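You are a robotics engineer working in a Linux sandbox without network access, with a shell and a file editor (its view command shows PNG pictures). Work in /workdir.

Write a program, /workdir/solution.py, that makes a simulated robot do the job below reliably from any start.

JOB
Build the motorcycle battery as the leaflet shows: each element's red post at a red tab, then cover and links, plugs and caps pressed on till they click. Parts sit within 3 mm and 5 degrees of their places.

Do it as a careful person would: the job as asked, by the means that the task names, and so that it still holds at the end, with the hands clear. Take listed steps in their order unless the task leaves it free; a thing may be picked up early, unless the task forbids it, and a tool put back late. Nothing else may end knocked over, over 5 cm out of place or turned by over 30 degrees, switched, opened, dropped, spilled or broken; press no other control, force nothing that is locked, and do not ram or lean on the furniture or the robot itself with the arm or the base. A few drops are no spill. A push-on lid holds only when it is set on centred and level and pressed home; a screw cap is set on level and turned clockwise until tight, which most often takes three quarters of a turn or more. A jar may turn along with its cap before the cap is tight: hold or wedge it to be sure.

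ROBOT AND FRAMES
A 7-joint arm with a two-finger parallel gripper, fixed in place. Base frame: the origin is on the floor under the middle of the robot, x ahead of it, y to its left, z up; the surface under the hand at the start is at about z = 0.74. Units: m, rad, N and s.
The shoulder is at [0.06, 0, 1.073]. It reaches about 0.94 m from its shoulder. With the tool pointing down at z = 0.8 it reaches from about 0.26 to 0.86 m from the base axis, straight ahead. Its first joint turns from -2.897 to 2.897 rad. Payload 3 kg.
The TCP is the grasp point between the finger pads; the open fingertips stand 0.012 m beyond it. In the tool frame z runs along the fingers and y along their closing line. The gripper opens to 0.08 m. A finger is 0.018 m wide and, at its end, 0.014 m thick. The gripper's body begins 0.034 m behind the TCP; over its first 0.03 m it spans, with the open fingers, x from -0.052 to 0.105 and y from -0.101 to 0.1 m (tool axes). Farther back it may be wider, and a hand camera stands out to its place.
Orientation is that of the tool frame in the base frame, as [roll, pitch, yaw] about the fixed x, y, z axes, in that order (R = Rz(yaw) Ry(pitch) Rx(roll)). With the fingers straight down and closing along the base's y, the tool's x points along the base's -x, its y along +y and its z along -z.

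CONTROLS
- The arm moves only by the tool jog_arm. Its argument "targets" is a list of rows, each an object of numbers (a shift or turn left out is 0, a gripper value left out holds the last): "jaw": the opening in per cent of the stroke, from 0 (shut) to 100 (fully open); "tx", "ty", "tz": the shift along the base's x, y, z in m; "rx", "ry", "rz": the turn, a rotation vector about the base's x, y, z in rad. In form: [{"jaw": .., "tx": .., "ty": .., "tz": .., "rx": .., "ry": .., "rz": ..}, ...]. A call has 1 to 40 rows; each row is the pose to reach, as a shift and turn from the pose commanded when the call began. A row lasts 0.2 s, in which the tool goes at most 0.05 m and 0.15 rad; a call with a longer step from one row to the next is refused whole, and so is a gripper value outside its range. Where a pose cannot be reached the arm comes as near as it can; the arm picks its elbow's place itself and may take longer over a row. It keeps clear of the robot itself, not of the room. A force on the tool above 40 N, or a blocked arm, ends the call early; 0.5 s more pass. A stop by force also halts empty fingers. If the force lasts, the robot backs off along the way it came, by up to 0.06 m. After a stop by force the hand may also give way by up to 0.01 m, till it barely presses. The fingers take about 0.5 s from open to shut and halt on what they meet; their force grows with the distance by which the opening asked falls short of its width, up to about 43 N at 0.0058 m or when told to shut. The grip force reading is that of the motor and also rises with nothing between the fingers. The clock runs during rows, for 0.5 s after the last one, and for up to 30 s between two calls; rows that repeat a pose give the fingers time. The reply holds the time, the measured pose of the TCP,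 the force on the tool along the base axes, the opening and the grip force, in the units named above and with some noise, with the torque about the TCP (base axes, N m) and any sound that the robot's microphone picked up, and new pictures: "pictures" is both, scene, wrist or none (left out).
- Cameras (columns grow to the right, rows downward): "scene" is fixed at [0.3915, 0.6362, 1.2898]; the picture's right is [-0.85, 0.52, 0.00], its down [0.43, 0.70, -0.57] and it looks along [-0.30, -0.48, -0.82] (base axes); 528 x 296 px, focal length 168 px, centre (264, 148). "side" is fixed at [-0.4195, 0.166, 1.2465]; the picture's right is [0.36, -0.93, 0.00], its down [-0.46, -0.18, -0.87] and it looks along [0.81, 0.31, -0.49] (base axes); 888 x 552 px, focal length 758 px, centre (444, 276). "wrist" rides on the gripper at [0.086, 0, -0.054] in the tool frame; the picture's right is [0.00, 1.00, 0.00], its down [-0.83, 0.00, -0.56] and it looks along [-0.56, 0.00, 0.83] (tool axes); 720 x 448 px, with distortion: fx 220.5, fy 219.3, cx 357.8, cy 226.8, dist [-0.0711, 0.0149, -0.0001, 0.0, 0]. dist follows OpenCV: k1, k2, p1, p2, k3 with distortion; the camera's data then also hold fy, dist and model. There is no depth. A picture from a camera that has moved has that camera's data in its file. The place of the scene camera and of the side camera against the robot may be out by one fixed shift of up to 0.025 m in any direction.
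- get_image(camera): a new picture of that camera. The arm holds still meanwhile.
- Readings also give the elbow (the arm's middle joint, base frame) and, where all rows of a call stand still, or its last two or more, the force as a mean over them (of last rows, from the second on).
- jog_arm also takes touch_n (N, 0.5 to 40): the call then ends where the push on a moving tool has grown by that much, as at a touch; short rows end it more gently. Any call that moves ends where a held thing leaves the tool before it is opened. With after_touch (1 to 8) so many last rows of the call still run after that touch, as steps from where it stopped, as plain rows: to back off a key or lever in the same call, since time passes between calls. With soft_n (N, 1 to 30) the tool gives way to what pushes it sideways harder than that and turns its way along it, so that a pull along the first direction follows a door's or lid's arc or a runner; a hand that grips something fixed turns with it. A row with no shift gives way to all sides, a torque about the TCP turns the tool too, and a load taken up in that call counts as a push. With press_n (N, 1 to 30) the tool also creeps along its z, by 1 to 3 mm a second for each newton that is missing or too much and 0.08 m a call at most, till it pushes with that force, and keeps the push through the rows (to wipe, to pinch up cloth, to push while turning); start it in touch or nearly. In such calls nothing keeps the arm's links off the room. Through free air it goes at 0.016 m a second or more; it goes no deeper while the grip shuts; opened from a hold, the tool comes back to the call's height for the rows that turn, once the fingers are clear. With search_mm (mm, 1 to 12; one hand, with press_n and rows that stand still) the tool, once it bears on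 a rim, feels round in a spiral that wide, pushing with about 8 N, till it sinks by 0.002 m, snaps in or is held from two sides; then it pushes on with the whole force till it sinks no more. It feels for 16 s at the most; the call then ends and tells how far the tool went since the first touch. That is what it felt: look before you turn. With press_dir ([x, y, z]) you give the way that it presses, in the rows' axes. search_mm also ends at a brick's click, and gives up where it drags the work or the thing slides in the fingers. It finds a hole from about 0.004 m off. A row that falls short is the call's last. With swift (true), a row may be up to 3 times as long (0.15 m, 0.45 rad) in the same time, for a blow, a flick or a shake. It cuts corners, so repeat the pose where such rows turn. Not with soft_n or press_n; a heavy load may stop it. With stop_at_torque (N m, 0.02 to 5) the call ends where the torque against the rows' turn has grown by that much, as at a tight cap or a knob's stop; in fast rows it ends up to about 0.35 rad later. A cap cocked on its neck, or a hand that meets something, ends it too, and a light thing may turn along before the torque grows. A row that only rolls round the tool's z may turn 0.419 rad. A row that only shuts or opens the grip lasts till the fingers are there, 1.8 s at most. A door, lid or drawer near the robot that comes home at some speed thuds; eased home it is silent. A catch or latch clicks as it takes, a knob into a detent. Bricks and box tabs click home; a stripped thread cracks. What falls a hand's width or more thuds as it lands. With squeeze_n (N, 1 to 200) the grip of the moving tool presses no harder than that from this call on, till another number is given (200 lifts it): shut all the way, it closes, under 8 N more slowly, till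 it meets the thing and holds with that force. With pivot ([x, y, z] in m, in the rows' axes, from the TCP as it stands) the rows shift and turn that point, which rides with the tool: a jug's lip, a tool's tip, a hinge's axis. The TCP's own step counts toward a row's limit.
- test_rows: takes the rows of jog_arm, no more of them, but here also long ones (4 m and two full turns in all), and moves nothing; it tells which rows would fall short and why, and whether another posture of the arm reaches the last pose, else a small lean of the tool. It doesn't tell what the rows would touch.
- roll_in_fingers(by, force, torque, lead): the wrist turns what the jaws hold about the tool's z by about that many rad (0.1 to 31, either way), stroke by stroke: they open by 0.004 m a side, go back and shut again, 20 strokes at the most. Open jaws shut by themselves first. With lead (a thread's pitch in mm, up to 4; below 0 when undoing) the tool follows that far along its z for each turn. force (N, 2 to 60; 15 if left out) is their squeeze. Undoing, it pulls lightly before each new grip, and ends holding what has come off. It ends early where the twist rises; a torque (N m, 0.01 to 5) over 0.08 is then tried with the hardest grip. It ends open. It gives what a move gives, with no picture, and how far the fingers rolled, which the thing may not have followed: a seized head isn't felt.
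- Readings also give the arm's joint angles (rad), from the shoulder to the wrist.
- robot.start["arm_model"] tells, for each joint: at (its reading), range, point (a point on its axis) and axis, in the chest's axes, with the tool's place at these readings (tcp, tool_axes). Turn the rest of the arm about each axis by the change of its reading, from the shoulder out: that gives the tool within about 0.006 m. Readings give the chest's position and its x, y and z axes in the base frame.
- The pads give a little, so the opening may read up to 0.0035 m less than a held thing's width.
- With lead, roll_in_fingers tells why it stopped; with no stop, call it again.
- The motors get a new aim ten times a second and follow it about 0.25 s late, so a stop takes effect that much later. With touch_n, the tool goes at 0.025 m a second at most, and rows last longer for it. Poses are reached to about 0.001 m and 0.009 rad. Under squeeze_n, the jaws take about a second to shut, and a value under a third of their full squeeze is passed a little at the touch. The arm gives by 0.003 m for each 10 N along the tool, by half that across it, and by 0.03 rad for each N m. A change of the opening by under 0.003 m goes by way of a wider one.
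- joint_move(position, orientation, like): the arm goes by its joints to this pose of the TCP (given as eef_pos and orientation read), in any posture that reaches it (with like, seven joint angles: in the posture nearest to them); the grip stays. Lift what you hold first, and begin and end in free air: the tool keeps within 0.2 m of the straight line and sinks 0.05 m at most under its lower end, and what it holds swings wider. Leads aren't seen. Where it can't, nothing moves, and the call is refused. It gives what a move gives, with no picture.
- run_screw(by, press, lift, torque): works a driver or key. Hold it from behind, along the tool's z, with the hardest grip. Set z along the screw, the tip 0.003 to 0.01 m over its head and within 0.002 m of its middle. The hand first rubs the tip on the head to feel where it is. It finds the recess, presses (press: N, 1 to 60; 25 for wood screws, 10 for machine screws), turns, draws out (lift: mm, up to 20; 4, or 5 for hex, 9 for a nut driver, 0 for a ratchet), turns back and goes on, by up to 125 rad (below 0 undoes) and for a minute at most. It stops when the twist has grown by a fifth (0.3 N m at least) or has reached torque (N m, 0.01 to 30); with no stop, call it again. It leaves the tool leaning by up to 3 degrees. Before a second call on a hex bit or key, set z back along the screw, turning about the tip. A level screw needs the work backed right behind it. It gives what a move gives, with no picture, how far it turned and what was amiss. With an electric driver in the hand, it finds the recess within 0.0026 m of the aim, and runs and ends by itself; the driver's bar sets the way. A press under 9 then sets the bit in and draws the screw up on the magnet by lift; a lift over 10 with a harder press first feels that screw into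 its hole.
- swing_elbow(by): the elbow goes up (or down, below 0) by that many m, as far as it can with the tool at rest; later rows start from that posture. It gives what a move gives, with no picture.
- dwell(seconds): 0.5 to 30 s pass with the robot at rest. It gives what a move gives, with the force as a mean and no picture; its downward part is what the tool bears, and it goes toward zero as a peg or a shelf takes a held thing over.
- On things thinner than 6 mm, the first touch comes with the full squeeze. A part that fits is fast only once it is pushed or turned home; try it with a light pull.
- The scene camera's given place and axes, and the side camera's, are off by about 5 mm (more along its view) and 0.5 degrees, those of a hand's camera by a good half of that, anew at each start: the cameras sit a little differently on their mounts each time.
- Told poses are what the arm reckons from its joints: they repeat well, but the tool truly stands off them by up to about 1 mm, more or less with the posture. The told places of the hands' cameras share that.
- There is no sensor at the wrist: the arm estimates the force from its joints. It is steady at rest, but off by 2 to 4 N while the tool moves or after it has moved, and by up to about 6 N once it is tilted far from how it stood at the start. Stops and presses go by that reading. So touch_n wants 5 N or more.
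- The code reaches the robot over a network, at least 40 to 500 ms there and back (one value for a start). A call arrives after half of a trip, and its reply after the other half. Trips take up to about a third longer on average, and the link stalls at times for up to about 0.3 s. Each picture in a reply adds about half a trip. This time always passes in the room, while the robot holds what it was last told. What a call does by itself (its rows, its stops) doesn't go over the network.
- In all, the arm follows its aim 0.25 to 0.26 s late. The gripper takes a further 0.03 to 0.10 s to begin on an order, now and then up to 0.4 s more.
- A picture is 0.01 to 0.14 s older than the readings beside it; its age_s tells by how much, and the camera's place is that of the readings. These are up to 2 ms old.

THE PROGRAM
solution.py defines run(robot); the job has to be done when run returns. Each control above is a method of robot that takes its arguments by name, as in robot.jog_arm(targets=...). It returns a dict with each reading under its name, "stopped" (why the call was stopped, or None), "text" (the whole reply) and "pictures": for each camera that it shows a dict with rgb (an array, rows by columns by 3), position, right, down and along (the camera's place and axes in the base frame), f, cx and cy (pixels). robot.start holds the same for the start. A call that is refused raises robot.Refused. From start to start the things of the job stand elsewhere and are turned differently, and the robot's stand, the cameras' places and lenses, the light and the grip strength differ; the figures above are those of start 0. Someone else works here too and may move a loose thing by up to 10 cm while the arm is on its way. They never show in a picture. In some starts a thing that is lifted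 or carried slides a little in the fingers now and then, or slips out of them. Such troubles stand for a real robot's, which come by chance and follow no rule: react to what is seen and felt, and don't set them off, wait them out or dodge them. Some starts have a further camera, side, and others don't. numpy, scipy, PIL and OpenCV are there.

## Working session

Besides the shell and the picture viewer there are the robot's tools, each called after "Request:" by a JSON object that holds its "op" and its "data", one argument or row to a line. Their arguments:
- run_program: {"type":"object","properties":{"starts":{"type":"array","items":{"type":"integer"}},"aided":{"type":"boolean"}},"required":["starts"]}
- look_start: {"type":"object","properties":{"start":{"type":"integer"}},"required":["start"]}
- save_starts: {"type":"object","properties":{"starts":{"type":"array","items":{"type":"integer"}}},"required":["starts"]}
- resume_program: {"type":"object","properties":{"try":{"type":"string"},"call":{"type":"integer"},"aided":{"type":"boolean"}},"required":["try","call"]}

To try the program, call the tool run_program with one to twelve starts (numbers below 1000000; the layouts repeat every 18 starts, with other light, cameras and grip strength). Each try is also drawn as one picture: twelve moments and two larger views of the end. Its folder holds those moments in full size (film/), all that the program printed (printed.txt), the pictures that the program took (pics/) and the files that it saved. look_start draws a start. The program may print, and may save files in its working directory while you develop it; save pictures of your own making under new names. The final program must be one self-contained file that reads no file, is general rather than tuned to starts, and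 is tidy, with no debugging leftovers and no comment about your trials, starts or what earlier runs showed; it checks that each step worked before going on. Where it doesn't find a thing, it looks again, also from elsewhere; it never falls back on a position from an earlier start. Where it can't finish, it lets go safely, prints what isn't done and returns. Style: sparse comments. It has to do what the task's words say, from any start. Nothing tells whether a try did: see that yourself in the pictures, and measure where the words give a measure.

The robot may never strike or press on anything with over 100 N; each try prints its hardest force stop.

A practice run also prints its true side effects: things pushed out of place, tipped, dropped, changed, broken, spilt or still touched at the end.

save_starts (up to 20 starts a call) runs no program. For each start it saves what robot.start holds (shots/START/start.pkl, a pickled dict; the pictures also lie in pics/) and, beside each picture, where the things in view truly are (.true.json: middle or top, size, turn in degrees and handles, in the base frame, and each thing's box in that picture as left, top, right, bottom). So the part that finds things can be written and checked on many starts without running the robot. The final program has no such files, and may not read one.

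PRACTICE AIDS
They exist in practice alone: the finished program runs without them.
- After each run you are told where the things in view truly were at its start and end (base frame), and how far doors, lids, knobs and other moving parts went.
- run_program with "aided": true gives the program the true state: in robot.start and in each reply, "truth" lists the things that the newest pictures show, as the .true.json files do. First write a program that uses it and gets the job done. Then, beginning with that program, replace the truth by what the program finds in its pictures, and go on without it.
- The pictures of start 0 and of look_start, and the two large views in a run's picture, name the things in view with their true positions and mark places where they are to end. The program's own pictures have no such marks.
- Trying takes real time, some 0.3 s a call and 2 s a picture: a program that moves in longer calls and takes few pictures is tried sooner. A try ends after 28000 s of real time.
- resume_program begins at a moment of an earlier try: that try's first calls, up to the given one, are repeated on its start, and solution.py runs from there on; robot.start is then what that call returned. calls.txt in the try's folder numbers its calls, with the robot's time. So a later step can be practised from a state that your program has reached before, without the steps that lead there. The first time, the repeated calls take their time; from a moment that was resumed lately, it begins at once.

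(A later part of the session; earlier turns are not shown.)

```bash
    T_("   SEATED" if r else "   NOT SEATED", a[0].name, "sup%.2f" % s.debug[0], d6(s.debug[1])); _states[_n[0]] = state()
wrap(Job, "is_seated", _seated)
wrap(Job, "get_bearings", lambda s, r, a, t: T_("   mount", d6(inverse(NOMINAL_MOUNT) @ s.mount), "bench", d6(s.world.bench), "edge", s.world.front_edge, [(d6(T), round(x, 2)) for T, x in getattr(s.world, "debug", [])]))
wrap(Job, "__init__", lambda s, r, a, t: _J.__setitem__(0, s))
_print = print
def print(*a, **k):
    _print(*a, **k)
    if "file" not in k: _print("!!", *a, file=_log)
def run(robot):
    try:
        _run(Spy(robot))
    except Exception:
        print(traceback.format_exc()[-900:])
    finally:
        pickle.dump((_pics, _states), open("log.pkl", "wb")); print("calls", _n[0], "real %.0f s" % (time.time() - _t0))
E
cat > build.sh <<'E'
#!/bin/bash
cd /workdir; cat src/*.py > solution.py; [ "$1" = final ] || cat dev/hooks.py >> solution.py; python3 -m py_compile solution.py; wc -l solution.py
E
chmod +x build.sh; ./build.sh
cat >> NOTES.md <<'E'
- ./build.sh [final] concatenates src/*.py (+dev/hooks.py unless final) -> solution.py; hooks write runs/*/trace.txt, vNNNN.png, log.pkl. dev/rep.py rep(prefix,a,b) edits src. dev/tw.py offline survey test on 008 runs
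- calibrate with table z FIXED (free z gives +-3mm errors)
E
cat > /tmp/p1.py <<'E'
exec(open('dev/tw.py').read().split("if __name__")[0]); src(G,'e_','f_','g_')
class FA:
    pose=pointing(90)
    def can_reach(s,*a): return True
def tp(T):
    L=inverse(W.bench)@T; return "%s h%.0f t%.0f"%((L[:3,3]*1000).round(),bearing(L[:3,1])-90,np.degrees(np.arcsin(-L[2,0])))
t=time.time()
for k in (ELEMENT,COVER,LINK,PLUG,RED_CAP): print(k.name,len(k.grasps[0]),round(time.time()-t,1))
for st in map(int,sys.argv[1:]):
    W,V=survey(st); P=Planner(W,FA())
    for seat in leaflet_order():
        if not W.of_kind(seat.kind): print('none',seat.name); continue
        T=(W.cover.pose if seat.kind.cue else W.case)@seat.place
        for _ in range(4):
            t=time.time(); m,th=P.cheapest(W.of_kind(seat.kind),T)
            if seat.kind is not ELEMENT and (m.cost>4.5 or len(sys.argv)==2): print('  ',seat.name,'%.1f'%m.cost,tp(m.pick),'->',tp(m.place),m.final,'%.1fs'%(time.time()-t))
            if m.final: break
            th.pose=m.place@inverse(m.grasp)
        W.loose.remove(th); th.pose=T; W.built.append(th)
        if seat.kind is COVER: W.cover=th
E
python3 /tmp/p1.py 2 | sed 's/np.float64//g;s/array//g'
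```

```text
1466 solution.py
element 2 0.0
cover 390 0.2
link 340 0.4
plug 355 0.5
red cap 335 0.7
2 first [  0.49  -2.07 740.  ] cal [ -0.01   0.65 740.  ] 0.85 [0.96 0.98 0.95] edge -238 [(([-75.7 , 207.39]), (-0.6), (0.7)), (([ 125.17, -135.98]), (-0.4), (0.79))] 0.2 5.7
   3 [5, 0, 12, 5, 1, 1] 2.2   0 [5, 0, 12, 5, 1, 1] 0.2   1 [5, 1, 7, 5, 1, 1] 0.6   4 [5, 1, 7, 5, 1, 1] 0.6   5 [6, 1, 7, 5, 1, 1] 0.5   6 [6, 1, 7, 5, 1, 1] 1.2   7 [6, 1, 25, 6, 1, 1] 3.0   8 [6, 1, 20, 6, 1, 1] 2.2
   cover 4.3 [229. 134.  28.] h-201 t0 -> [-66.   0. 127.] h-180 t0 True 0.3s
   link 1-2 0.9 [ 379. -113.   24.] h-221 t0 -> [-66.  26. 138.] h-180 t0 True 2.5s
   link 3-4 0.9 [222. -25.  24.] h-270 t0 -> [ -0.  26. 138.] h-180 t0 True 2.3s
   link 5-6 inf [172. -50.  24.] h70 t-60 -> [ 66.  26. 138.] h-0 t-60 True 3.4s
   link 2-3 inf [172. -50.  24.] h70 t-60 -> [-33. -26. 138.] h-0 t-60 True 3.0s
   link 4-5 inf [172. -50.  24.] h70 t-60 -> [ 33. -26. 138.] h-0 t-60 True 1.9s
   red cap 1.5 [-137. -152.   24.] h-256 t-5 -> [-82. -26. 138.] h-240 t-5 True 0.4s
   blue cap 1.0 [ -51. -125.   24.] h-256 t5 -> [ 83. -26. 138.] h-260 t5 True 0.5s
   plug 1 1.0 [  80. -191.   24.] h-236 t-5 -> [-83.   0. 141.] h90 t-5 True 0.9s
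   plug 6 1.0 [ 195. -191.   24.] h-236 t-5 -> [ 82.   0. 141.] h90 t-5 True 0.8s
   plug 2 1.6 [ 305. -192.   24.] h-236 t-5 -> [-49.   0. 141.] h-220 t-5 True 0.6s
   plug 3 1.7 [  32. -181.   24.] h-256 t-5 -> [-16.   0. 141.] h40 t-5 True 0.5s
   plug 4 2.0 [ -36. -197.   24.] h74 t-5 -> [ 17.   0. 141.] h-220 t-5 True 0.4s
   plug 5 25.0 [ 117. -105.   17.] h90 t10 -> [ 382. -181.   17.] h-240 t10 False 1.3s
   plug 5 16.9 [ 378. -175.   17.] h-240 t-40 -> [ 195. -214.   17.] h50 t50 False 1.4s
   plug 5 1.7 [ 200. -208.   24.] h-240 t-5 -> [ 50.   0. 141.] h40 t-5 True 0.5s
```

```bash
cd /workdir && ls && wc -l src/*.py && cat build.sh && cat src/a_geom.py src/b_models.py
```

```text
__pycache__
all_truth.txt
build.sh
dev
pics
runs
shots
solution.py
src
start0
tools_list.py
tools_list2.py
  178 src/a_geom.py
  159 src/b_models.py
  239 src/c_vision.py
  237 src/d_world.py
   92 src/e_arm.py
  191 src/f_plan.py
  299 src/g_job.py
 1395 total
#!/bin/bash
cd /workdir; cat src/*.py > solution.py; [ "$1" = final ] || cat dev/hooks.py >> solution.py; python3 -m py_compile solution.py; wc -l solution.py
"""Builds the motorcycle battery of the leaflet, by the hand's camera and by touch.

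The bench frame has its origin on the table under the middle of the case, x along the case and y away from the robot.
"""
import copy
import itertools
from dataclasses import dataclass, field
from functools import cached_property, lru_cache

import cv2
import numpy as np
from scipy.spatial.transform import Rotation

MM = 0.001
UP = np.array([0.0, 0.0, 1.0])
TABLE = 0.74


class Trouble(Exception):
    """A step did not go as planned."""


# ---------------------------------------------------------------- poses

def pose(position=(0, 0, 0), rotvec=(0, 0, 0)):
    T = np.eye(4)
    T[:3, :3] = cv2.Rodrigues(np.array(rotvec, float))[0]
    T[:3, 3] = position
    return T


def shift(x=0.0, y=0.0, z=0.0):
    """A shift given in mm."""
    return pose(np.array([x, y, z]) * MM)


def turn(axis, degrees):
    return pose(rotvec=np.radians(degrees) * np.eye(3)["xyz".index(axis)])


def pointing(heading, tilt=0):
    """The tool pointing down, with its camera looking toward the heading and lowered by the tilt."""
    return turn("z", heading) @ turn("y", 180 - tilt)


def inverse(T):
    return np.linalg.inv(T)


def carry(T, points):
    """Points moved by a pose, or by each of a stack of poses."""
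    return points @ np.swapaxes(T[..., :3, :3], -1, -2) + (T[:3, 3] if T.ndim == 2 else T[:, None, :3, 3])


def rotvec(T):
    return Rotation.from_matrix(T[:3, :3]).as_rotvec()


def angle_between(A, B):
    return np.degrees(np.linalg.norm(rotvec(inverse(A) @ B)))


def distance(A, B):
    return np.linalg.norm(A[:3, 3] - B[:3, 3])


def bearing(v):
    return np.degrees(np.arctan2(v[1], v[0]))


def unit(v):
    v = np.asarray(v, float)
    return v / np.maximum(np.linalg.norm(v, axis=-1, keepdims=True), 1e-12)


def nudge(T, d):
    """T shifted by d[:3] and turned about its own origin by d[3:], both along the outer axes."""
    moved = pose(rotvec=d[3:]) @ T
    moved[:3, 3] = T[:3, 3] + d[:3]
    return moved


def grid(*axes):
    return np.stack(np.meshgrid(*axes, indexing="ij"), -1).reshape(-1, len(axes)).astype(float)


# ---------------------------------------------------------------- solid models (built in mm)

def rectangle(length, width, z, x=0.0, y=0.0):
    return np.array([[x + sx * length / 2, y + sy * width / 2, z]
                     for sx, sy in ((-1, -1), (1, -1), (1, 1), (-1, 1))])


def circle(diameter, z, x=0.0, y=0.0, sides=24):
    a = np.arange(sides) * 2 * np.pi / sides
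    return np.c_[x + diameter / 2 * np.cos(a), y + diameter / 2 * np.sin(a), np.full(sides, float(z))]


class Shape:
    """Convex solids, and the edges that a picture of them shows.

    A cue names the colour that an edge has on its inner side; edges without one aren't looked for.
    """

    def __init__(self, spacing=2.03):
        self.spacing = spacing
        self.solids, self.corners, self.bores, self.rows, self.cues = [], [], [], [], []

    def edge(self, a, b, face, other, cue, crease):
        count = max(1, round(np.linalg.norm(b - a) / self.spacing))
        for t in (np.arange(count) + 0.5) / count:
            self.rows.append(np.r_[(a + t * (b - a)) * MM, unit(b - a), face, other, crease])
            self.cues.append(cue)

    def solid(self, low, high, cue=None, creases=False, rims=(True, True)):
        """The hull of two level polygons, one above the other."""
        following = np.roll(np.arange(len(low)), -1)
        sides = unit(np.cross(low[following] - low, high - low))
        normals = np.vstack([sides, UP, -UP])
        on_face = np.vstack([low, high[0], low[0]])
        self.solids.append((normals, np.sum(normals * on_face, 1) * MM, cue))
        self.corners.append(np.vstack([low, high]) * MM)
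        for i, j in enumerate(following if cue else ()):
            self.edge(low[j], high[j], sides[i], sides[j], cue, False)
            if rims[0]:
                self.edge(low[j], low[i], -UP, sides[i], cue, False)
            if rims[1]:
                self.edge(high[i], high[j], UP, sides[i], cue, creases)
        return self

    def box(self, length, width, z0, z1, x=0.0, y=0.0, **options):
        return self.solid(rectangle(length, width, z0, x, y), rectangle(length, width, z1, x, y), **options)

    def cone(self, d0, d1, z0, z1, x=0.0, y=0.0, **options):
        return self.solid(circle(d0, z0, x, y), circle(d1, z1, x, y), **options)

    def mark(self, a, b, cue, normal=UP):
        """A line on a face; the cue lies to the left of the way from a to b."""
        self.edge(np.array(a, float), np.array(b, float), normal, 0 * UP, cue, False)
        return self

    def outline(self, points, cue):
        for a, b in zip(points, np.roll(points, -1, 0)):
            self.mark(a, b, cue)
        return self

    def bore(self, diameter, z, x, y=0.0):
        self.bores.append(circle(diameter, z, x, y, 16) * MM)
        return self.outline(circle(diameter, z, x, y, 16), "dark")

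    def done(self):
        rows = np.array(self.rows).reshape(-1, 13)
        self.points, self.along, self.face, self.other = (rows[:, i:i + 3] for i in (0, 3, 6, 9))
        self.crease, self.cues = rows[:, 12] > 0, np.array(self.cues)
        self.hull = np.vstack(self.corners)
        self.middle = (self.hull.min(0) + self.hull.max(0)) / 2
        self.radius = np.linalg.norm(self.hull - self.middle, axis=1).max()
        return self

    def hides(self, eye, points, margin=-0.2 * MM, only=None):
        """Which sight lines from the eye to the points (own axes) pass through the shape."""
        hidden = np.zeros(len(points), bool)
        rays = points - eye
        t = np.clip(rays @ (self.middle - eye) / np.sum(rays * rays, 1), 0, 1)
        near = np.flatnonzero(np.linalg.norm(eye + t[:, None] * rays - self.middle, axis=1) < self.radius + abs(margin))
        for normals, offsets, cue in self.solids:
            if not len(near) or only not in (None, cue):
                continue
            rate = rays[near] @ normals.T
            t = (offsets + margin - normals @ eye) / np.where(np.abs(rate) < 1e-12, 1e-12, rate)
            enter = np.where(rate <= -1e-12, t, 0).max(1)
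            leave = np.where(rate > -1e-12, t, 1).min(1)
            hidden[near] |= enter < np.minimum(leave, 1)
        return hidden

    def clearance(self, points):
        """About how far each point (own axes) is outside the shape."""
        return np.min([(points @ normals.T - offsets).max(-1) for normals, offsets, _ in self.solids], 0)


# ---------------------------------------------------------------- the things (origin under the middle)

CELLS = (np.arange(6) - 2.5) * 33
POST = 26
RIM = 105
STRIP_TOP = 13
OPEN_TO_TAKE, OPEN_TO_LEAVE, WIDE_OPEN = 12, 5.5, 80
STRIP_HOLES = (np.arange(6) - 2.5) * 45


def case_shape():
    shape = Shape(4.03).box(201, 101, 0, RIM).outline(rectangle(201, 101, RIM), "light")
    for x in CELLS:
        shape.outline(rectangle(30, 95, RIM, x), "dark")
    return shape.done()


def element_shape():
    shape = Shape().box(23.1, 91.3, 0, 78.4).box(17, 93, 0, 82.5)
    for side in (-1, 1):
        normal, x, y = np.array([side, 0.0, 0.0]), side * 11.55, side * 45.65
        shape.mark((x, -y, 0), (x, y, 0), "either", normal)
        shape.mark((x, y, 12), (x, y, 78.4), "dark", normal).mark((x, -y, 78.4), (x, -y, 12), "dark", normal)
        for a, b in ((-44, -36), (-16, 16), (36, 44)):
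            shape.mark((x, side * a, 78.4), (x, side * b, 78.4), "blue", normal)
    for y, cue in ((-POST, "red"), (POST, None)):
        shape.box(25.9, 15.6, 83.7, 90.8, y=y, cue=cue)
        shape.cone(8.7, 8.7, 90.8, 107.6, y=y, cue=cue, rims=(False, False))
        shape.cone(8.7, 4.4, 107.6, 113, y=y, cue=cue, rims=(False, True))
    return shape.outline(rectangle(25.9, 15.6, 90.8, y=POST), "either").done()


def cover_shape():
    shape = Shape(3.03).box(209, 109, 0, 15, cue="dark").box(196, 22, 15, 26, cue="dark", creases=True)
    shape.outline(circle(25, 15, CELLS[0], -POST), "red").outline(circle(25, 15, CELLS[-1], -POST), "blue")
    for x in CELLS:
        for y, z in ((-POST, 15), (0, 26), (POST, 15)):
            shape.bore(12, z, x, y)
    return shape.done()


def link_shape():
    shape = Shape(1.53).box(49.6, 16.8, 0, 7.6, cue="grey", creases=True)
    shape.solid(rectangle(20, 16.8, 7.6), rectangle(13, 16.8, 23), cue="grey", creases=True, rims=(False, True))
    return shape.bore(11.5, 7.6, -16.5).bore(11.5, 7.6, 16.5).done()


def plug_shape():
    shape = Shape(1.53).cone(9, 9, 0, 8.7, cue="yellow", rims=(True, False)).cone(18.3, 18.3, 8.7, 24.9, cue="yellow")
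    return shape.cone(18.3, 16, 24.9, 27, cue="yellow", rims=(False, True)).done()


def cap_shape(colour):
    return Shape(1.53).cone(19, 19, 0, 22.7, cue=colour).cone(19, 15, 22.7, 26, cue=colour, rims=(False, True)).done()


def strip_shape():
    shape = Shape(4.03).box(260, 32, 0, STRIP_TOP).outline(rectangle(260, 32, STRIP_TOP), "light")
    for x in STRIP_HOLES:
        shape.bore(12, STRIP_TOP, x)
    return shape.done()


def leaflet_shape():
    """A board that leans back on its stand, with its origin in the middle of its lower edge."""
    shape = Shape(12.03).solid(rectangle(430, 170, 0, y=85), rectangle(430, 12, 255, y=164))
    normal = unit([0, -255, 158])
    shape.mark((-213, 0, 1), (213, 0, 1), "light", normal)
    shape.mark((213, 0, 1), (213, 79, 128), "light", normal).mark((-213, 79, 128), (-213, 0, 1), "light", normal)
    return shape.done()


CASE, STRIP, LEAFLET = case_shape(), strip_shape(), leaflet_shape()
NEST = Shape().box(254, 152, 0, 9).box(222, 122, 0, 26).done()
POCKET = Shape().box(50, 120, -5, 14).done()
NEXT_STATION = Shape().box(200, 700, 0, 150, x=640, y=100).done()


@lru_cache(None)
def hand_shape(opening):
    """What the hand hides from its own camera (tool axes), at an opening in whole mm."""
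    shape = Shape().box(44, 204, -70, -34)
    for side in (-1, 1):
        inner = side * opening / 2
        shape.box(19, 15, -9, 12.5, y=inner + side * 7).box(22, 27, -35, -22, y=inner + side * 14)
        shape.solid(rectangle(22, 16, -22, y=inner + side * 19), rectangle(20, 12, -8, y=inner + side * 9))
    return shape.done()


def box_skin(low, high, step):
    """Points on the faces of a box."""
    axes = [np.linspace(a, b, 1 + int(np.ceil((b - a) / step))) for a, b in zip(low, high)]
    points = grid(*axes)
    return points[np.any(np.isclose(points, low) | np.isclose(points, high), 1)]


@lru_cache(None)
def hand_points(shut, opened):
    """Points on the hand (tool axes) while its jaws move between two openings, and which of them are fingertips."""
    a, b = shut / 2, opened / 2
    pad = box_skin((-9, a, -8), (9, b + 14, 12), 7)
    finger = np.vstack([pad, box_skin((-10, a + 6, -34), (10, b + 27, -18), 11)])
    rest = np.vstack([box_skin((-22, -101, -34), (22, 101, -34), 12), box_skin((-31, -102, -90), (31, 102, -48), 16),
                      box_skin((-52, -18, -86), (-31, 18, -46), 12), box_skin((64, -22, -88), (110, 22, -66), 12),
                      box_skin((40, -22, -58), (96, 22, -46), 12), box_skin((-45, -45, -150), (45, 45, -100), 30)])
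    points = np.vstack([finger, finger * [1, -1, 1], rest])
    return points * MM, points[:, 2] > -9


@dataclass(eq=False)
class Kind:
    """A sort of part, with the ways it may rest, be held and be set in (mm, degrees)."""
    name: str
    shape: Shape
    width: float
    holds: np.ndarray
    angles: range
    spins: range
    entry: float
    cue: str = None
    clicks: bool = False

    @cached_property
    def rests(self):
        """Groups of poses on a level surface: upright, upside down and on its side."""
        def resting(R):
            corners = carry(R, self.shape.hull)
            return pose(-np.r_[carry(R, self.shape.middle)[:2], corners[:, 2].min()]) @ R
        yaws = range(0, 180, 12) if len(self.spins) == 2 else [0]
        return [[turn("z", yaw) @ resting(turn("x", roll)) for yaw in span]
                for roll, span in ((0, yaws), (180, yaws), (90, range(0, 360, 15)))]

    @cached_property
    def grasps(self):
        """Tool poses on the part that give the pads enough hold, and a cost for each."""
        headings = (0,) if len(self.spins) > 1 else (0, 180)
        poses = np.array([shift(x, 0, z) @ pointing(heading, angle)
                          for x, z in self.holds for angle in self.angles for heading in headings])
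        pad = grid(np.arange(-8, 9), [self.width / 2 - 0.5], np.arange(-7, 12)) * MM
        hand = hand_points(self.width + 2, self.width + OPEN_TO_TAKE)[0]
        contact = np.array([np.sum(self.shape.clearance(carry(G, pad)) < 0) for G in poses])
        contact = contact * [self.shape.clearance(carry(G, hand)).min() > 0.5 * MM for G in poses]
        contact = contact / contact.max()
        cost = 2 * (1 - contact) + (poses[:, 0, 3] / (70 * MM)) ** 2 + np.abs(poses[:, 0, 3]) / (100 * MM)
        return poses[contact > 0.45], cost[contact > 0.45]


ALL_ROUND = range(-180, 180, 5)
SMALL_HOLDS = np.vstack([grid([0], [24.5, 26, 27.5]), grid([-7.5, 7.5], [10, 17, 22])])
ELEMENT = Kind("element", element_shape(), 60.7, grid([0], [107]), range(1), range(1), 93)
COVER = Kind("cover", cover_shape(), 22, grid([-80, -66, -45, -20, 0, 20, 45, 66, 80], [28, 29.5, 31]),
             range(-30, 50, 5), range(1), 26)
LINK = Kind("link", link_shape(), 16.8, SMALL_HOLDS, ALL_ROUND, range(0, 360, 180), 11, "grey")
PLUG = Kind("plug", plug_shape(), 18.3, SMALL_HOLDS, ALL_ROUND, range(0, 360, 10), 9, "yellow", clicks=True)
RED_CAP, BLUE_CAP = (Kind(f"{colour} cap", cap_shape(colour), 19, SMALL_HOLDS, ALL_ROUND, range(0, 360, 10), 11,
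                          colour, clicks=True) for colour in ("red", "blue"))
SMALL_KINDS = (PLUG, RED_CAP, BLUE_CAP, LINK)
```

```bash
cd /workdir && cat src/c_vision.py
```

```text
# ---------------------------------------------------------------- pictures

NOMINAL_MOUNT = shift(86, 0, -54.7) @ turn("y", -34.2) @ turn("z", 90)
TABLE_COLOUR = np.array([195, 182, 150], np.float32)
EDGE_NOISE = 0.7


class View:
    """A picture from the hand's camera, with the tool's pose and opening when it was taken."""

    def __init__(self, picture, tool, width, mount, gain):
        self.rgb = picture["rgb"] * np.asarray(gain, np.float32)
        self.focal = np.array([picture["f"], picture.get("fy", picture["f"])])
        self.centre = np.array([picture["cx"], picture["cy"]]) - 0.5
        self.dist = np.asarray(picture.get("dist", np.zeros(5)), float)
        self.size = np.array(self.rgb.shape[1::-1])
        self.tool, self.hand = tool, hand_shape(round(width / MM))
        self.camera = tool @ mount
        self.masks = {}

    @property
    def eye(self):
        return self.camera[:3, 3]

    def mounted(self, mount):
        view = copy.copy(self)
        view.camera = self.tool @ mount
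        return view

    def bend(self, xy):
        k1, k2, p1, p2, k3 = self.dist
        x, y = xy[..., 0], xy[..., 1]
        r2 = np.minimum(x * x + y * y, 9.0)
        radial = 1 + r2 * (k1 + r2 * (k2 + r2 * k3))
        return np.stack([x * radial + 2 * p1 * x * y + p2 * (r2 + 2 * x * x),
                         y * radial + p1 * (r2 + 2 * y * y) + 2 * p2 * x * y], -1)

    def project(self, points):
        q = (points - self.eye) @ self.camera[:3, :3]
        return self.bend(q[..., :2] / np.maximum(q[..., 2:], 1e-3)) * self.focal + self.centre

    def on_level(self, pixels, z):
        """Where the sight lines of the pixels reach a height."""
        bent = (np.asarray(pixels, float) - self.centre) / self.focal
        xy = bent.copy()
        for _ in range(10):
            xy += bent - self.bend(xy)
        rays = np.concatenate([xy, np.ones_like(xy[..., :1])], -1) @ self.camera[:3, :3].T
        return self.eye + rays * (z - self.eye[2]) / np.minimum(rays[..., 2:], -1e-3)

    def inside(self, pixels, border=3):
        return np.all((pixels >= border) & (pixels <= self.size - 1 - border), -1)

    def sample(self, pixels):
        pixels = np.asarray(pixels, np.float32)
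        return cv2.remap(self.rgb, pixels[..., 0], pixels[..., 1], cv2.INTER_CUBIC, borderMode=cv2.BORDER_REPLICATE)

    def hidden(self, points, blockers, margin=0.7 * MM):
        hidden = ~self.inside(self.project(points))
        for shape, T in [(self.hand, self.tool), *blockers]:
            back = inverse(T)
            hidden |= shape.hides(carry(back, self.eye), carry(back, points), margin)
        return hidden

    def coloured(self, cue):
        r, g, b = np.moveaxis(cv2.GaussianBlur(self.rgb, (0, 0), 0.7), -1, 0)
        total = r + g + b + 30
        if cue == "red":
            return (r - g) / total > 0.17
        if cue == "blue":
            return (b - r) / total > 0.12
        if cue == "yellow":
            return ((g - b) / total > 0.15) & (g > 0.6 * r)
        return ((b - r > -0.048 * total) | (total < 240) & (b - r > -0.07 * total)) & (b - r < 0.1 * total)

    def blobs(self, cue, least=5):
        """The middles of the patches of a colour."""
        _, _, stats, middles = cv2.connectedComponentsWithStats(self.coloured(cue).astype(np.uint8))
        return middles[1:][stats[1:, cv2.CC_STAT_AREA] >= least]

    def silhouette(self, shape, T, border=3):
        """A small image of the shape, 1 inside and -1 in a band around it, and the pixel of its first corner."""
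        pixels = [self.project(carry(T, corners)) for corners in shape.corners]
        low = np.floor(np.vstack(pixels).min(0)).astype(int) - border
        size = np.minimum(np.ceil(np.vstack(pixels).max(0)).astype(int) + border + 1 - low, 300)

        def drawn(polygons):
            fine = np.zeros(3 * size[::-1], np.uint8)
            for corners in polygons:
                cv2.fillConvexPoly(fine, cv2.convexHull(np.round(3 * (corners - low) + 1).astype(np.int32)), 1)
            return fine[1::3, 1::3].astype(np.float32)

        inner, bores = drawn(pixels), drawn(self.project(carry(T, rim)) for rim in shape.bores)
        return inner * (2 - bores) - cv2.dilate(inner, np.ones((2 * border - 1,) * 2, np.uint8)), low


def window(image, low, size):
    """A part of an image, with zeros beyond its border."""
    return cv2.warpAffine(image, np.float32([[1, 0, -low[0]], [0, 1, -low[1]]]), (int(size[0]), int(size[1])),
                          flags=cv2.INTER_NEAREST)


def likeness(mask, template):
    """How well a silhouette fits at each place of a mask (1 coloured, -1 not, 0 out of sight); 1 is a perfect fit."""
    inner = np.maximum(template, 0)
    filled = cv2.matchTemplate(mask, inner, cv2.TM_CCORR)
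    spilled = cv2.matchTemplate(np.maximum(mask, 0), inner - template, cv2.TM_CCORR)
    return (filled - spilled) / max(inner.sum(), 1)


def cue_level(cue, rgb):
    """How much of the cue a colour has, in steps of about one clear edge."""
    r, g, b = np.moveaxis(np.maximum(rgb, 0), -1, 0)
    total = r + g + b + 30
    if cue in ("light", "dark", "either"):
        return np.log(total) * (-10 if cue == "dark" else 10)
    return {"red": 8 * (r - g), "blue": 8 * (b - r), "yellow": 12 * (g - b), "grey": 25 * (b - r)}[cue] / total


def visible_edges(view, shape, T, blockers):
    """The edge points that the view should show: their indices, the ways into the shape, and their cues."""
    eye = carry(inverse(T), view.eye)
    sight = unit(eye - shape.points)
    front, second = np.sum(shape.face * sight, 1), np.sum(shape.other * sight, 1)
    marks = ~shape.other.any(1)
    contour = np.where(marks, front > 0.2, front * second < 0)
    crease = shape.crease & (front > 0.15) & (second > 0.15)
    index = np.flatnonzero(contour | crease)
    index = index[~shape.hides(eye, shape.points[index])]
    index = index[~view.hidden(carry(T, shape.points[index]), blockers)]
    inward = np.where((front[index] > 0)[:, None], np.cross(shape.face[index], shape.along[index]),
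                      np.cross(shape.along[index], shape.other[index]))
    # A contour that has more of the same colour right behind it doesn't show.
    outward = unit(np.cross(shape.along[index], sight[index]))
    outward *= -np.sign(np.sum(outward * inward, 1))[:, None]
    beyond = eye + 3 * (shape.points[index] + 0.8 * MM * outward - eye)
    keep = np.ones(len(index), bool)
    for cue in set(shape.cues[index]):
        same = (shape.cues[index] == cue) & ~marks[index] & ~crease[index]
        keep[same] = ~shape.hides(eye, beyond[same], 0, cue)
    return index[keep], inward[keep], np.where(crease[index], "light", shape.cues[index])[keep]


def find_edges(view, shape, T, blockers, reach):
    """Edge points of the shape, the pixels where the view shows them, their normals there, and how clear they are."""
    index, inward, cues = visible_edges(view, shape, T, blockers)
    points = shape.points[index]
    if not len(points):
        return points, np.zeros((0, 2)), np.zeros((0, 2)), np.zeros(0)
    pixels = view.project(carry(T, points))
    tangent = unit(view.project(carry(T, points + 1e-4 * shape.along[index])) - pixels)
    normal = tangent[:, ::-1] * [1, -1]
    normal *= -np.sign(np.sum(normal * (view.project(carry(T, points + 1e-4 * inward)) - pixels), 1))[:, None]
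    steps = np.arange(-reach - 2, reach + 2.01, 0.5)
    line = pixels[:, None] + steps[:, None] * normal[:, None]
    profile = sum(view.sample(line + k * tangent[:, None]) for k in (-0.8, 0, 0.8)) / 3
    slope = np.linalg.norm(profile[:, 2:] - profile[:, :-2], axis=2)
    contrast = np.zeros((len(points), len(steps) - 8))
    for cue in set(cues):
        level = cue_level(cue, profile[cues == cue])
        wide, narrow = level[:, 1:-7] - level[:, 7:-1], 2.5 * (level[:, 3:-5] - level[:, 5:-3])
        sign = np.sign(wide) if cue == "either" else 1
        contrast[cues == cue] = np.minimum(sign * wide, sign * narrow)
    before, here, after = slope[:, 2:-4], slope[:, 3:-3], slope[:, 4:-2]
    strength = np.clip(contrast, 0, 1) * np.clip(here / 10, 0, 1) * ((here >= before) & (here > after))
    merit = strength * (1 + 0.15 * np.log1p(np.maximum(contrast, 0))) * np.exp(-0.5 * (steps[4:-4] / reach) ** 2)
    best = np.arange(len(points)), merit.argmax(1)
    fine = 0.25 * (after - before)[best] / np.maximum((2 * here - before - after)[best], 1e-6)
    offset = steps[4:-4][best[1]] + np.clip(fine, -0.3, 0.3)
    return points, pixels + offset[:, None] * normal, normal, strength[best]


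def adjust(scene, count, reaches):
    """Fit count unknowns, each thought to be within about 1 of 0, to the edges in pictures.

    scene(x) lists (view, shape, pose, blockers). Gives x, the share of edge points that were met, and their number.
    """
    x = np.zeros(count)
    for reach in reaches:
        found = [find_edges(*item, reach) for item in scene(x)]
        strength = np.concatenate([edges[3] for edges in found])

        def misses(y):
            return np.concatenate([np.sum((view.project(carry(T, points)) - pixels) * normal, 1)
                                   for (view, _, T, _), (points, pixels, normal, _) in zip(scene(y), found)])

        miss = misses(x)
        slopes = np.array([misses(x + step) - miss for step in 0.01 * np.eye(count)]).T / 0.01
        for scale in (0.7, 0.4, 0.25, 0.25):
            weight = strength / (1 + (miss / (scale * reach)) ** 2) ** 2 / EDGE_NOISE ** 2
            step = -np.linalg.solve(slopes.T @ (slopes * weight[:, None]) + np.eye(count),
                                    slopes.T @ (weight * miss) + x)
            x, miss = x + step, miss + slopes @ step
    return x, np.sum(np.minimum(1, 2 * strength) * (np.abs(miss) < 0.8)) / max(len(miss), 1), len(miss)


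def in_si(spread):
    return np.r_[np.array(spread[:3]) * MM, np.radians(spread[3:])]


def fit(views, shape, T, spread, blockers=(), reaches=(4, 2.5, 1.5), pivot=None):
    """Fit a pose that may be off by the spread (mm, degrees) along and about the pivot's axes."""
    pivot = pose(carry(T, shape.middle)) if pivot is None else pivot
    ways, local = np.diag(in_si(spread))[np.nonzero(spread)], inverse(pivot) @ T

    def moved(x):
        return pivot @ pose(*np.split(x @ ways, 2)) @ local

    x, support, count = adjust(lambda x: [(view, shape, moved(x), blockers) for view in views], len(ways), reaches)
    return moved(x), support, count


def sweep(views, shape, poses, blockers, offset=4 * MM):
    """The one among many poses at which the shape is most clearly lighter than what is around its marks."""
    light = np.flatnonzero(shape.cues == "light")
    light = light[::max(1, len(light) // 30)]
    inward = np.cross(shape.face[light], shape.along[light])
    probes = np.vstack([shape.points[light] + offset * inward, shape.points[light] - offset * inward])
    score = np.zeros(len(poses))
    for view in views:
        level = np.where(table_in_sight(view, blockers, 20) > 0, cue_level("light", view.rgb), np.nan)
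        level = np.pad(level, 1, constant_values=np.nan)
        for part in np.array_split(np.arange(len(poses)), 1 + len(poses) // 5000):
            pixels = np.clip(view.project(carry(poses[part], probes)) + 1.5, 0, view.size + 1).astype(int)
            inner, outer = np.split(level[pixels[..., 1], pixels[..., 0]], 2, axis=1)
            score[part] += np.nansum(np.clip(inner - outer, -1, 1), 1)
    return poses[score.argmax()]


def table_in_sight(view, blockers, height, within=None):
    """A mask of the pixels whose sight lines come down to a height (mm) over the table unhindered."""
    columns, rows = (np.arange(1.5, size, 4) for size in view.size)
    points = view.on_level(grid(rows, columns)[:, ::-1], TABLE + height * MM)
    free = np.ones(len(points), bool) if within is None else within(points)
    free[free] = ~view.hidden(points[free], blockers, 2.5 * MM)
    free = free.reshape(len(rows), len(columns)).astype(np.float32)
    return cv2.resize(free, tuple(view.size), interpolation=cv2.INTER_NEAREST)
```

```bash
cd /workdir && cat src/d_world.py
```

```text
# ---------------------------------------------------------------- what stands where

SIGHT_RANGE = 0.4


@dataclass(eq=False)
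class Thing:
    kind: Kind
    pose: np.ndarray
    views: list = field(default_factory=list)

    @property
    def body(self):
        return self.kind.shape, self.pose

    @property
    def middle(self):
        return carry(self.pose, self.kind.shape.middle)


def find_case(view):
    """The bench frame, from the pattern of the red tabs on the case; None if the view doesn't show it."""
    tabs = np.c_[CELLS, [-49, 49] * 3] * MM @ [1, 1j]
    spots = view.on_level(view.blobs("red", 4), TABLE + (RIM - 4) * MM)[:, :2] @ [1, 1j]
    guesses = []
    for a, b in itertools.permutations(spots, 2):
        for first in (0, 2) if abs(abs(b - a) - 66 * MM) < 8 * MM else ():
            expected = a + (tabs - tabs[first]) * (b - a) / abs(b - a)
            nearest = spots[np.abs(expected[:, None] - spots).argmin(1)]
            met = np.abs(nearest - expected) < 14 * MM
            if met.sum() >= 4:
                along = np.sum((nearest[met] - nearest[met].mean()) * np.conj(tabs[met] - tabs[met].mean()))
                along /= abs(along)
                guesses.append((met.sum(), np.mean(nearest[met] - tabs[met] * along), along))
    for _, middle, along in sorted(guesses, key=lambda guess: -guess[0])[:6]:
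        along *= np.sign((middle * np.conj(along)).imag)
        guess = pose((middle.real, middle.imag, TABLE), UP * np.angle(along))
        bench, support, count = fit([view], CASE, guess, (8, 8, 3, 0, 0, 3), reaches=(6, 4, 2.5, 1.5))
        if support > 0.55 and count > 250:
            return pose(UP * (TABLE - bench[2, 3])) @ bench
    return None


def white_balance(view, bench):
    spots = carry(bench, grid(range(-150, 400, 10), range(-200, 100, 10), [0]) * MM)
    spots = spots[~view.hidden(spots, [(CASE, bench)])]
    return TABLE_COLOUR / np.median(view.sample(view.project(spots)[None])[0], 0)


def calibrate(views, bench):
    """The camera's true mount and the bench frame, from views of the empty case with the tool turned many ways."""
    mount_spread, bench_spread = in_si((3, 3, 3, 0.4, 0.4, 0.4)), in_si((8, 8, 0, 0, 0, 2))

    def solved(x):
        return nudge(NOMINAL_MOUNT, x[:6] * mount_spread), nudge(bench, x[6:] * bench_spread)

    def scene(x):
        mount, frame = solved(x)
        return [(view.mounted(mount), CASE, frame, []) for view in views]

    x, support, _ = adjust(scene, 12, (12, 9, 6, 4, 3, 2, 1.5, 1.5))
    return (*solved(x), support)


class World:
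    """The bench with its fixtures, the loose parts on it and the parts that are built in."""

    def __init__(self, bench, views):
        self.bench, self.case, self.cover = bench, bench, None
        self.loose, self.built, self.holes = [], [], []
        self.fixtures = [(CASE, bench), (NEST, bench), (NEXT_STATION, bench)]
        self.front_edge = self.find_front_edge(views[0])
        self.find_fixture(views, LEAFLET, range(-300, 400, 12), range(120, 340, 4), np.arange(-30, 31, 1.5))
        strip = self.find_fixture(views, STRIP, range(-200, 400, 4), range(-220, -80, 3), (-3, 0, 3))
        if strip is not None:
            self.holes = [strip @ shift(x, 0, STRIP_TOP - 8.7) for x in STRIP_HOLES]

    def find_front_edge(self, view):
        ys = np.arange(-400, -160, 2)
        pixels = view.project(carry(self.bench, grid(ys, np.arange(-100, 300, 10), [0])[:, [1, 0, 2]] * MM))
        pixels = pixels.reshape(len(ys), -1, 2)
        level = cue_level("yellow", view.sample(pixels)) - cue_level("yellow", TABLE_COLOUR)
        other = np.mean(view.inside(pixels) & (np.abs(level) > 0.3), 1) > 0.5
        return ys[other].max(initial=ys[0])

    def find_fixture(self, views, shape, xs, ys, yaws):
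        poses = np.repeat([self.bench @ turn("z", yaw) for yaw in yaws], len(xs) * len(ys), 0)
        poses[:, :3, 3] = np.tile(carry(self.bench, grid(xs, ys, [0]) * MM), (len(yaws), 1))
        guess = sweep(views, shape, poses, self.fixtures)
        T, support, _ = fit(views, shape, guess, (8, 8, 0, 0, 0, 2), self.fixtures, (6, 4, 2.5, 2))
        self.debug = getattr(self, "debug", []) + [(inverse(self.bench) @ T, support)]
        if support < 0.3:
            return None
        self.fixtures.append((shape, T))
        return T

    def bodies(self, but=None):
        return self.fixtures + [thing.body for thing in self.loose + self.built if thing is not but]

    def blockers(self, but=None):
        """All bodies but the small loose parts."""
        things = self.built + self.of_kind(ELEMENT) + self.of_kind(COVER)
        return self.fixtures + [thing.body for thing in things if thing is not but]

    def of_kind(self, kind):
        return [thing for thing in self.loose if thing.kind is kind]

    def on_bench(self, points, beyond=0):
        x, y, _ = np.moveaxis(carry(inverse(self.bench), points) / MM, -1, 0)
        return (np.abs(x - 55) < 485) & (y > self.front_edge + 4 - beyond) & (y < 400)

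    def observe(self, view, held=()):
        """Bring the loose parts up to date with what the view shows."""
        self.follow_large(view, list(held))
        for kind in SMALL_KINDS:
            self.follow_small(view, kind, self.blockers() + list(held))

    def follow_large(self, view, held):
        for thing in self.of_kind(ELEMENT) + self.of_kind(COVER):
            T, support, count = fit([view], *thing.body, (3, 3, 0, 0, 0, 2), self.blockers(thing) + held)
            if count > 0.15 * len(thing.kind.shape.points) and np.linalg.norm(thing.middle - view.eye) < SIGHT_RANGE:
                if support > 0.5:
                    thing.pose, thing.views = T, [view]
                elif support < 0.35:
                    self.loose.remove(thing)
        for kind, guesses in self.large_guesses(view, held):
            fits = [fit([view], kind.shape, T, (5, 5, 0, 0, 0, 5), self.blockers() + held, (6, 4, 2.5, 1.5))
                    for T in guesses]
            T, support, count = max(fits, key=lambda result: result[1] * min(result[2], 100))
            if support > 0.55 and count > 80 and all(distance(T, t.pose) > 25 * MM for t in self.of_kind(kind)):
                self.loose = [t for t in self.loose if kind.shape.clearance(carry(inverse(T), t.middle)) > 3 * MM]
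                self.loose.append(Thing(kind, T, [view]))
                if kind is ELEMENT and all(distance(T, P) > 10 * MM for _, P in self.fixtures):
                    self.fixtures.append((POCKET, T))

    def large_guesses(self, view, held):
        """Poses of elements and of the cover that would account for red and blue patches not yet explained."""
        def unexplained(cue, height, least):
            spots = view.on_level(view.blobs(cue, least), TABLE + height * MM)
            spots = spots[self.on_bench(spots) & (np.linalg.norm(spots - view.eye, axis=1) < SIGHT_RANGE + 0.15)]
            return spots[~view.hidden(spots, self.blockers() + held, 5 * MM)]

        if not self.of_kind(COVER) and self.cover is None:
            for red, blue in itertools.product(unexplained("red", 15, 20), unexplained("blue", 15, 20)):
                if abs(np.linalg.norm(blue - red) - 165 * MM) < 10 * MM:
                    yield COVER, [pose((red + blue) / 2) @ turn("z", bearing(blue - red)) @ shift(0, POST, -15)]
        if sum(thing.kind is ELEMENT for thing in self.loose + self.built) < 6:
            for strap in unexplained("red", 97, 120):
                yaws = bearing(self.bench[:3, 0]) + np.arange(4) * 90
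                yield ELEMENT, [pose(strap) @ turn("z", yaw) @ shift(0, POST, -92) for yaw in yaws]

    def colour_mask(self, view, cue, blockers):
        """1 where the view shows the colour on the table, -1 where it doesn't, 0 where it can't tell."""
        height, beyond = (0, 0) if cue == "grey" else (STRIP_TOP + 3, 30)
        if height not in view.masks:
            view.masks[height] = table_in_sight(view, blockers, height, lambda points: self.on_bench(points, beyond) & (
                np.linalg.norm(points - view.eye, axis=1) < SIGHT_RANGE + 0.05))
        mask = np.where(view.coloured(cue), 1, -1).astype(np.float32) * view.masks[height]
        if cue == "grey":
            mask[(mask < 0) & (cv2.dilate(view.coloured("yellow").astype(np.uint8), np.ones((5, 5))) > 0)] = -0.3
        return mask

    def follow_small(self, view, kind, blockers):
        mask = view.masks[kind.cue] = self.colour_mask(view, kind.cue, blockers)
        known, seen = self.of_kind(kind), []
        left = mask.copy()
        patches = cv2.morphologyEx((mask > 0).astype(np.uint8), cv2.MORPH_CLOSE, np.ones((5, 5)))
        _, labels, stats, _ = cv2.connectedComponentsWithStats(patches)
        for label in np.flatnonzero(stats[:, cv2.CC_STAT_AREA] >= 50)[1:]:
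            for _ in range(6):
                pixels = np.argwhere((labels == label) & (left > 0))[:, ::-1]
                thing = self.recognise(view, kind, left, pixels, blockers) if len(pixels) >= 50 else None
                if thing is None:
                    break
                seen.append(thing)
                template, low = view.silhouette(*thing.body)
                left[window(np.abs(template), -low, view.size) > 0] = 0
        for thing in known:
            replaced = any(np.linalg.norm(thing.middle - new.middle) < 15 * MM for new in seen)
            if replaced or self.match(view, *thing.body, kind.cue) < -0.5:
                self.loose.remove(thing)
        self.loose += seen

    def match(self, view, shape, T, cue):
        """From 1, where the view shows just this silhouette, through 0, where it can't tell, to -1."""
        if not view.inside(view.project(carry(T, shape.middle))):
            return 0.0
        template, low = view.silhouette(shape, T)
        return likeness(window(view.masks[cue], low, template.shape[::-1]), template)[0, 0]

    def best_rest(self, view, kind, rests, mask, pixel, slack):
        """The rest pose and place, within slack pixels of one pixel, whose silhouette fits the mask best."""
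        middle = kind.shape.middle
        height = TABLE + carry(rests[0], middle)[2]
        spot = pose(np.r_[view.on_level(pixel, height)[:2], TABLE])
        best = -np.inf, None, None
        for rest in rests:
            template, low = view.silhouette(kind.shape, spot @ rest)
            scores = likeness(window(mask, low - slack, np.array(template.shape[::-1]) + 2 * slack), template)
            if scores.max() > best[0]:
                best = scores.max(), rest, pixel + np.unravel_index(scores.argmax(), scores.shape)[::-1] - slack
        score, rest, pixel = best
        return score, pose(np.r_[view.on_level(pixel, height)[:2], TABLE]) @ rest, pixel

    def recognise(self, view, kind, mask, pixels, blockers):
        """The part that accounts best for some of the pixels of a patch, if there is one."""
        own = np.minimum(mask, 0)
        own[pixels[:, 1], pixels[:, 0]] = 1
        slack = np.ptp(pixels, axis=0) // 2 + 2
        pixel = (pixels.min(0) + pixels.max(0)) / 2
        if slack.max() > 100:
            return None
        score, T, pixel = self.best_rest(view, kind, kind.rests[0][::2], own, pixel, slack)
        if score < 0.05 or np.linalg.norm(T[:3, 3] - view.eye) > SIGHT_RANGE:
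            return None
        guesses = [self.best_rest(view, kind, rests, own, pixel, 6)[1] for rests in kind.rests]
        if kind is PLUG:
            guesses += [hole for hole in self.holes if distance(hole, guesses[0]) < 15 * MM]
        earlier = [old for thing in self.of_kind(kind) if distance(thing.pose, T) < 35 * MM for old in thing.views]
        earlier = list(dict.fromkeys(earlier))
        options = []
        for rank, guess in enumerate(guesses):
            yaw = 8 if rank == 2 or kind is LINK else 0
            T, support, _ = fit([view], kind.shape, guess, (2, 2, 0, 0, 0, yaw), blockers, (3, 2, 1.5))
            scores = [self.match(old, kind.shape, T, kind.cue) for old in earlier]
            score = self.match(view, kind.shape, T, kind.cue)
            merit = score + 0.5 * support + (np.mean(np.maximum(scores, 0)) if scores else 0) + (0.1, 0, 0, 0.1)[rank]
            if score > 0.2 and support > 0.4 and score + support > 0.95:
                options.append((merit, T, [old for old, s in zip(earlier, scores) if s > 0.3], (rank, score, support)))
        if not options:
            return None
        _, T, views, dbg = max(options, key=lambda option: option[0])
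        thing = Thing(kind, T, views[:2] + views[2:][-1:] + [view])
        thing.debug = dbg, [(o[3][0], round(o[0], 2)) for o in options]
        return thing
```

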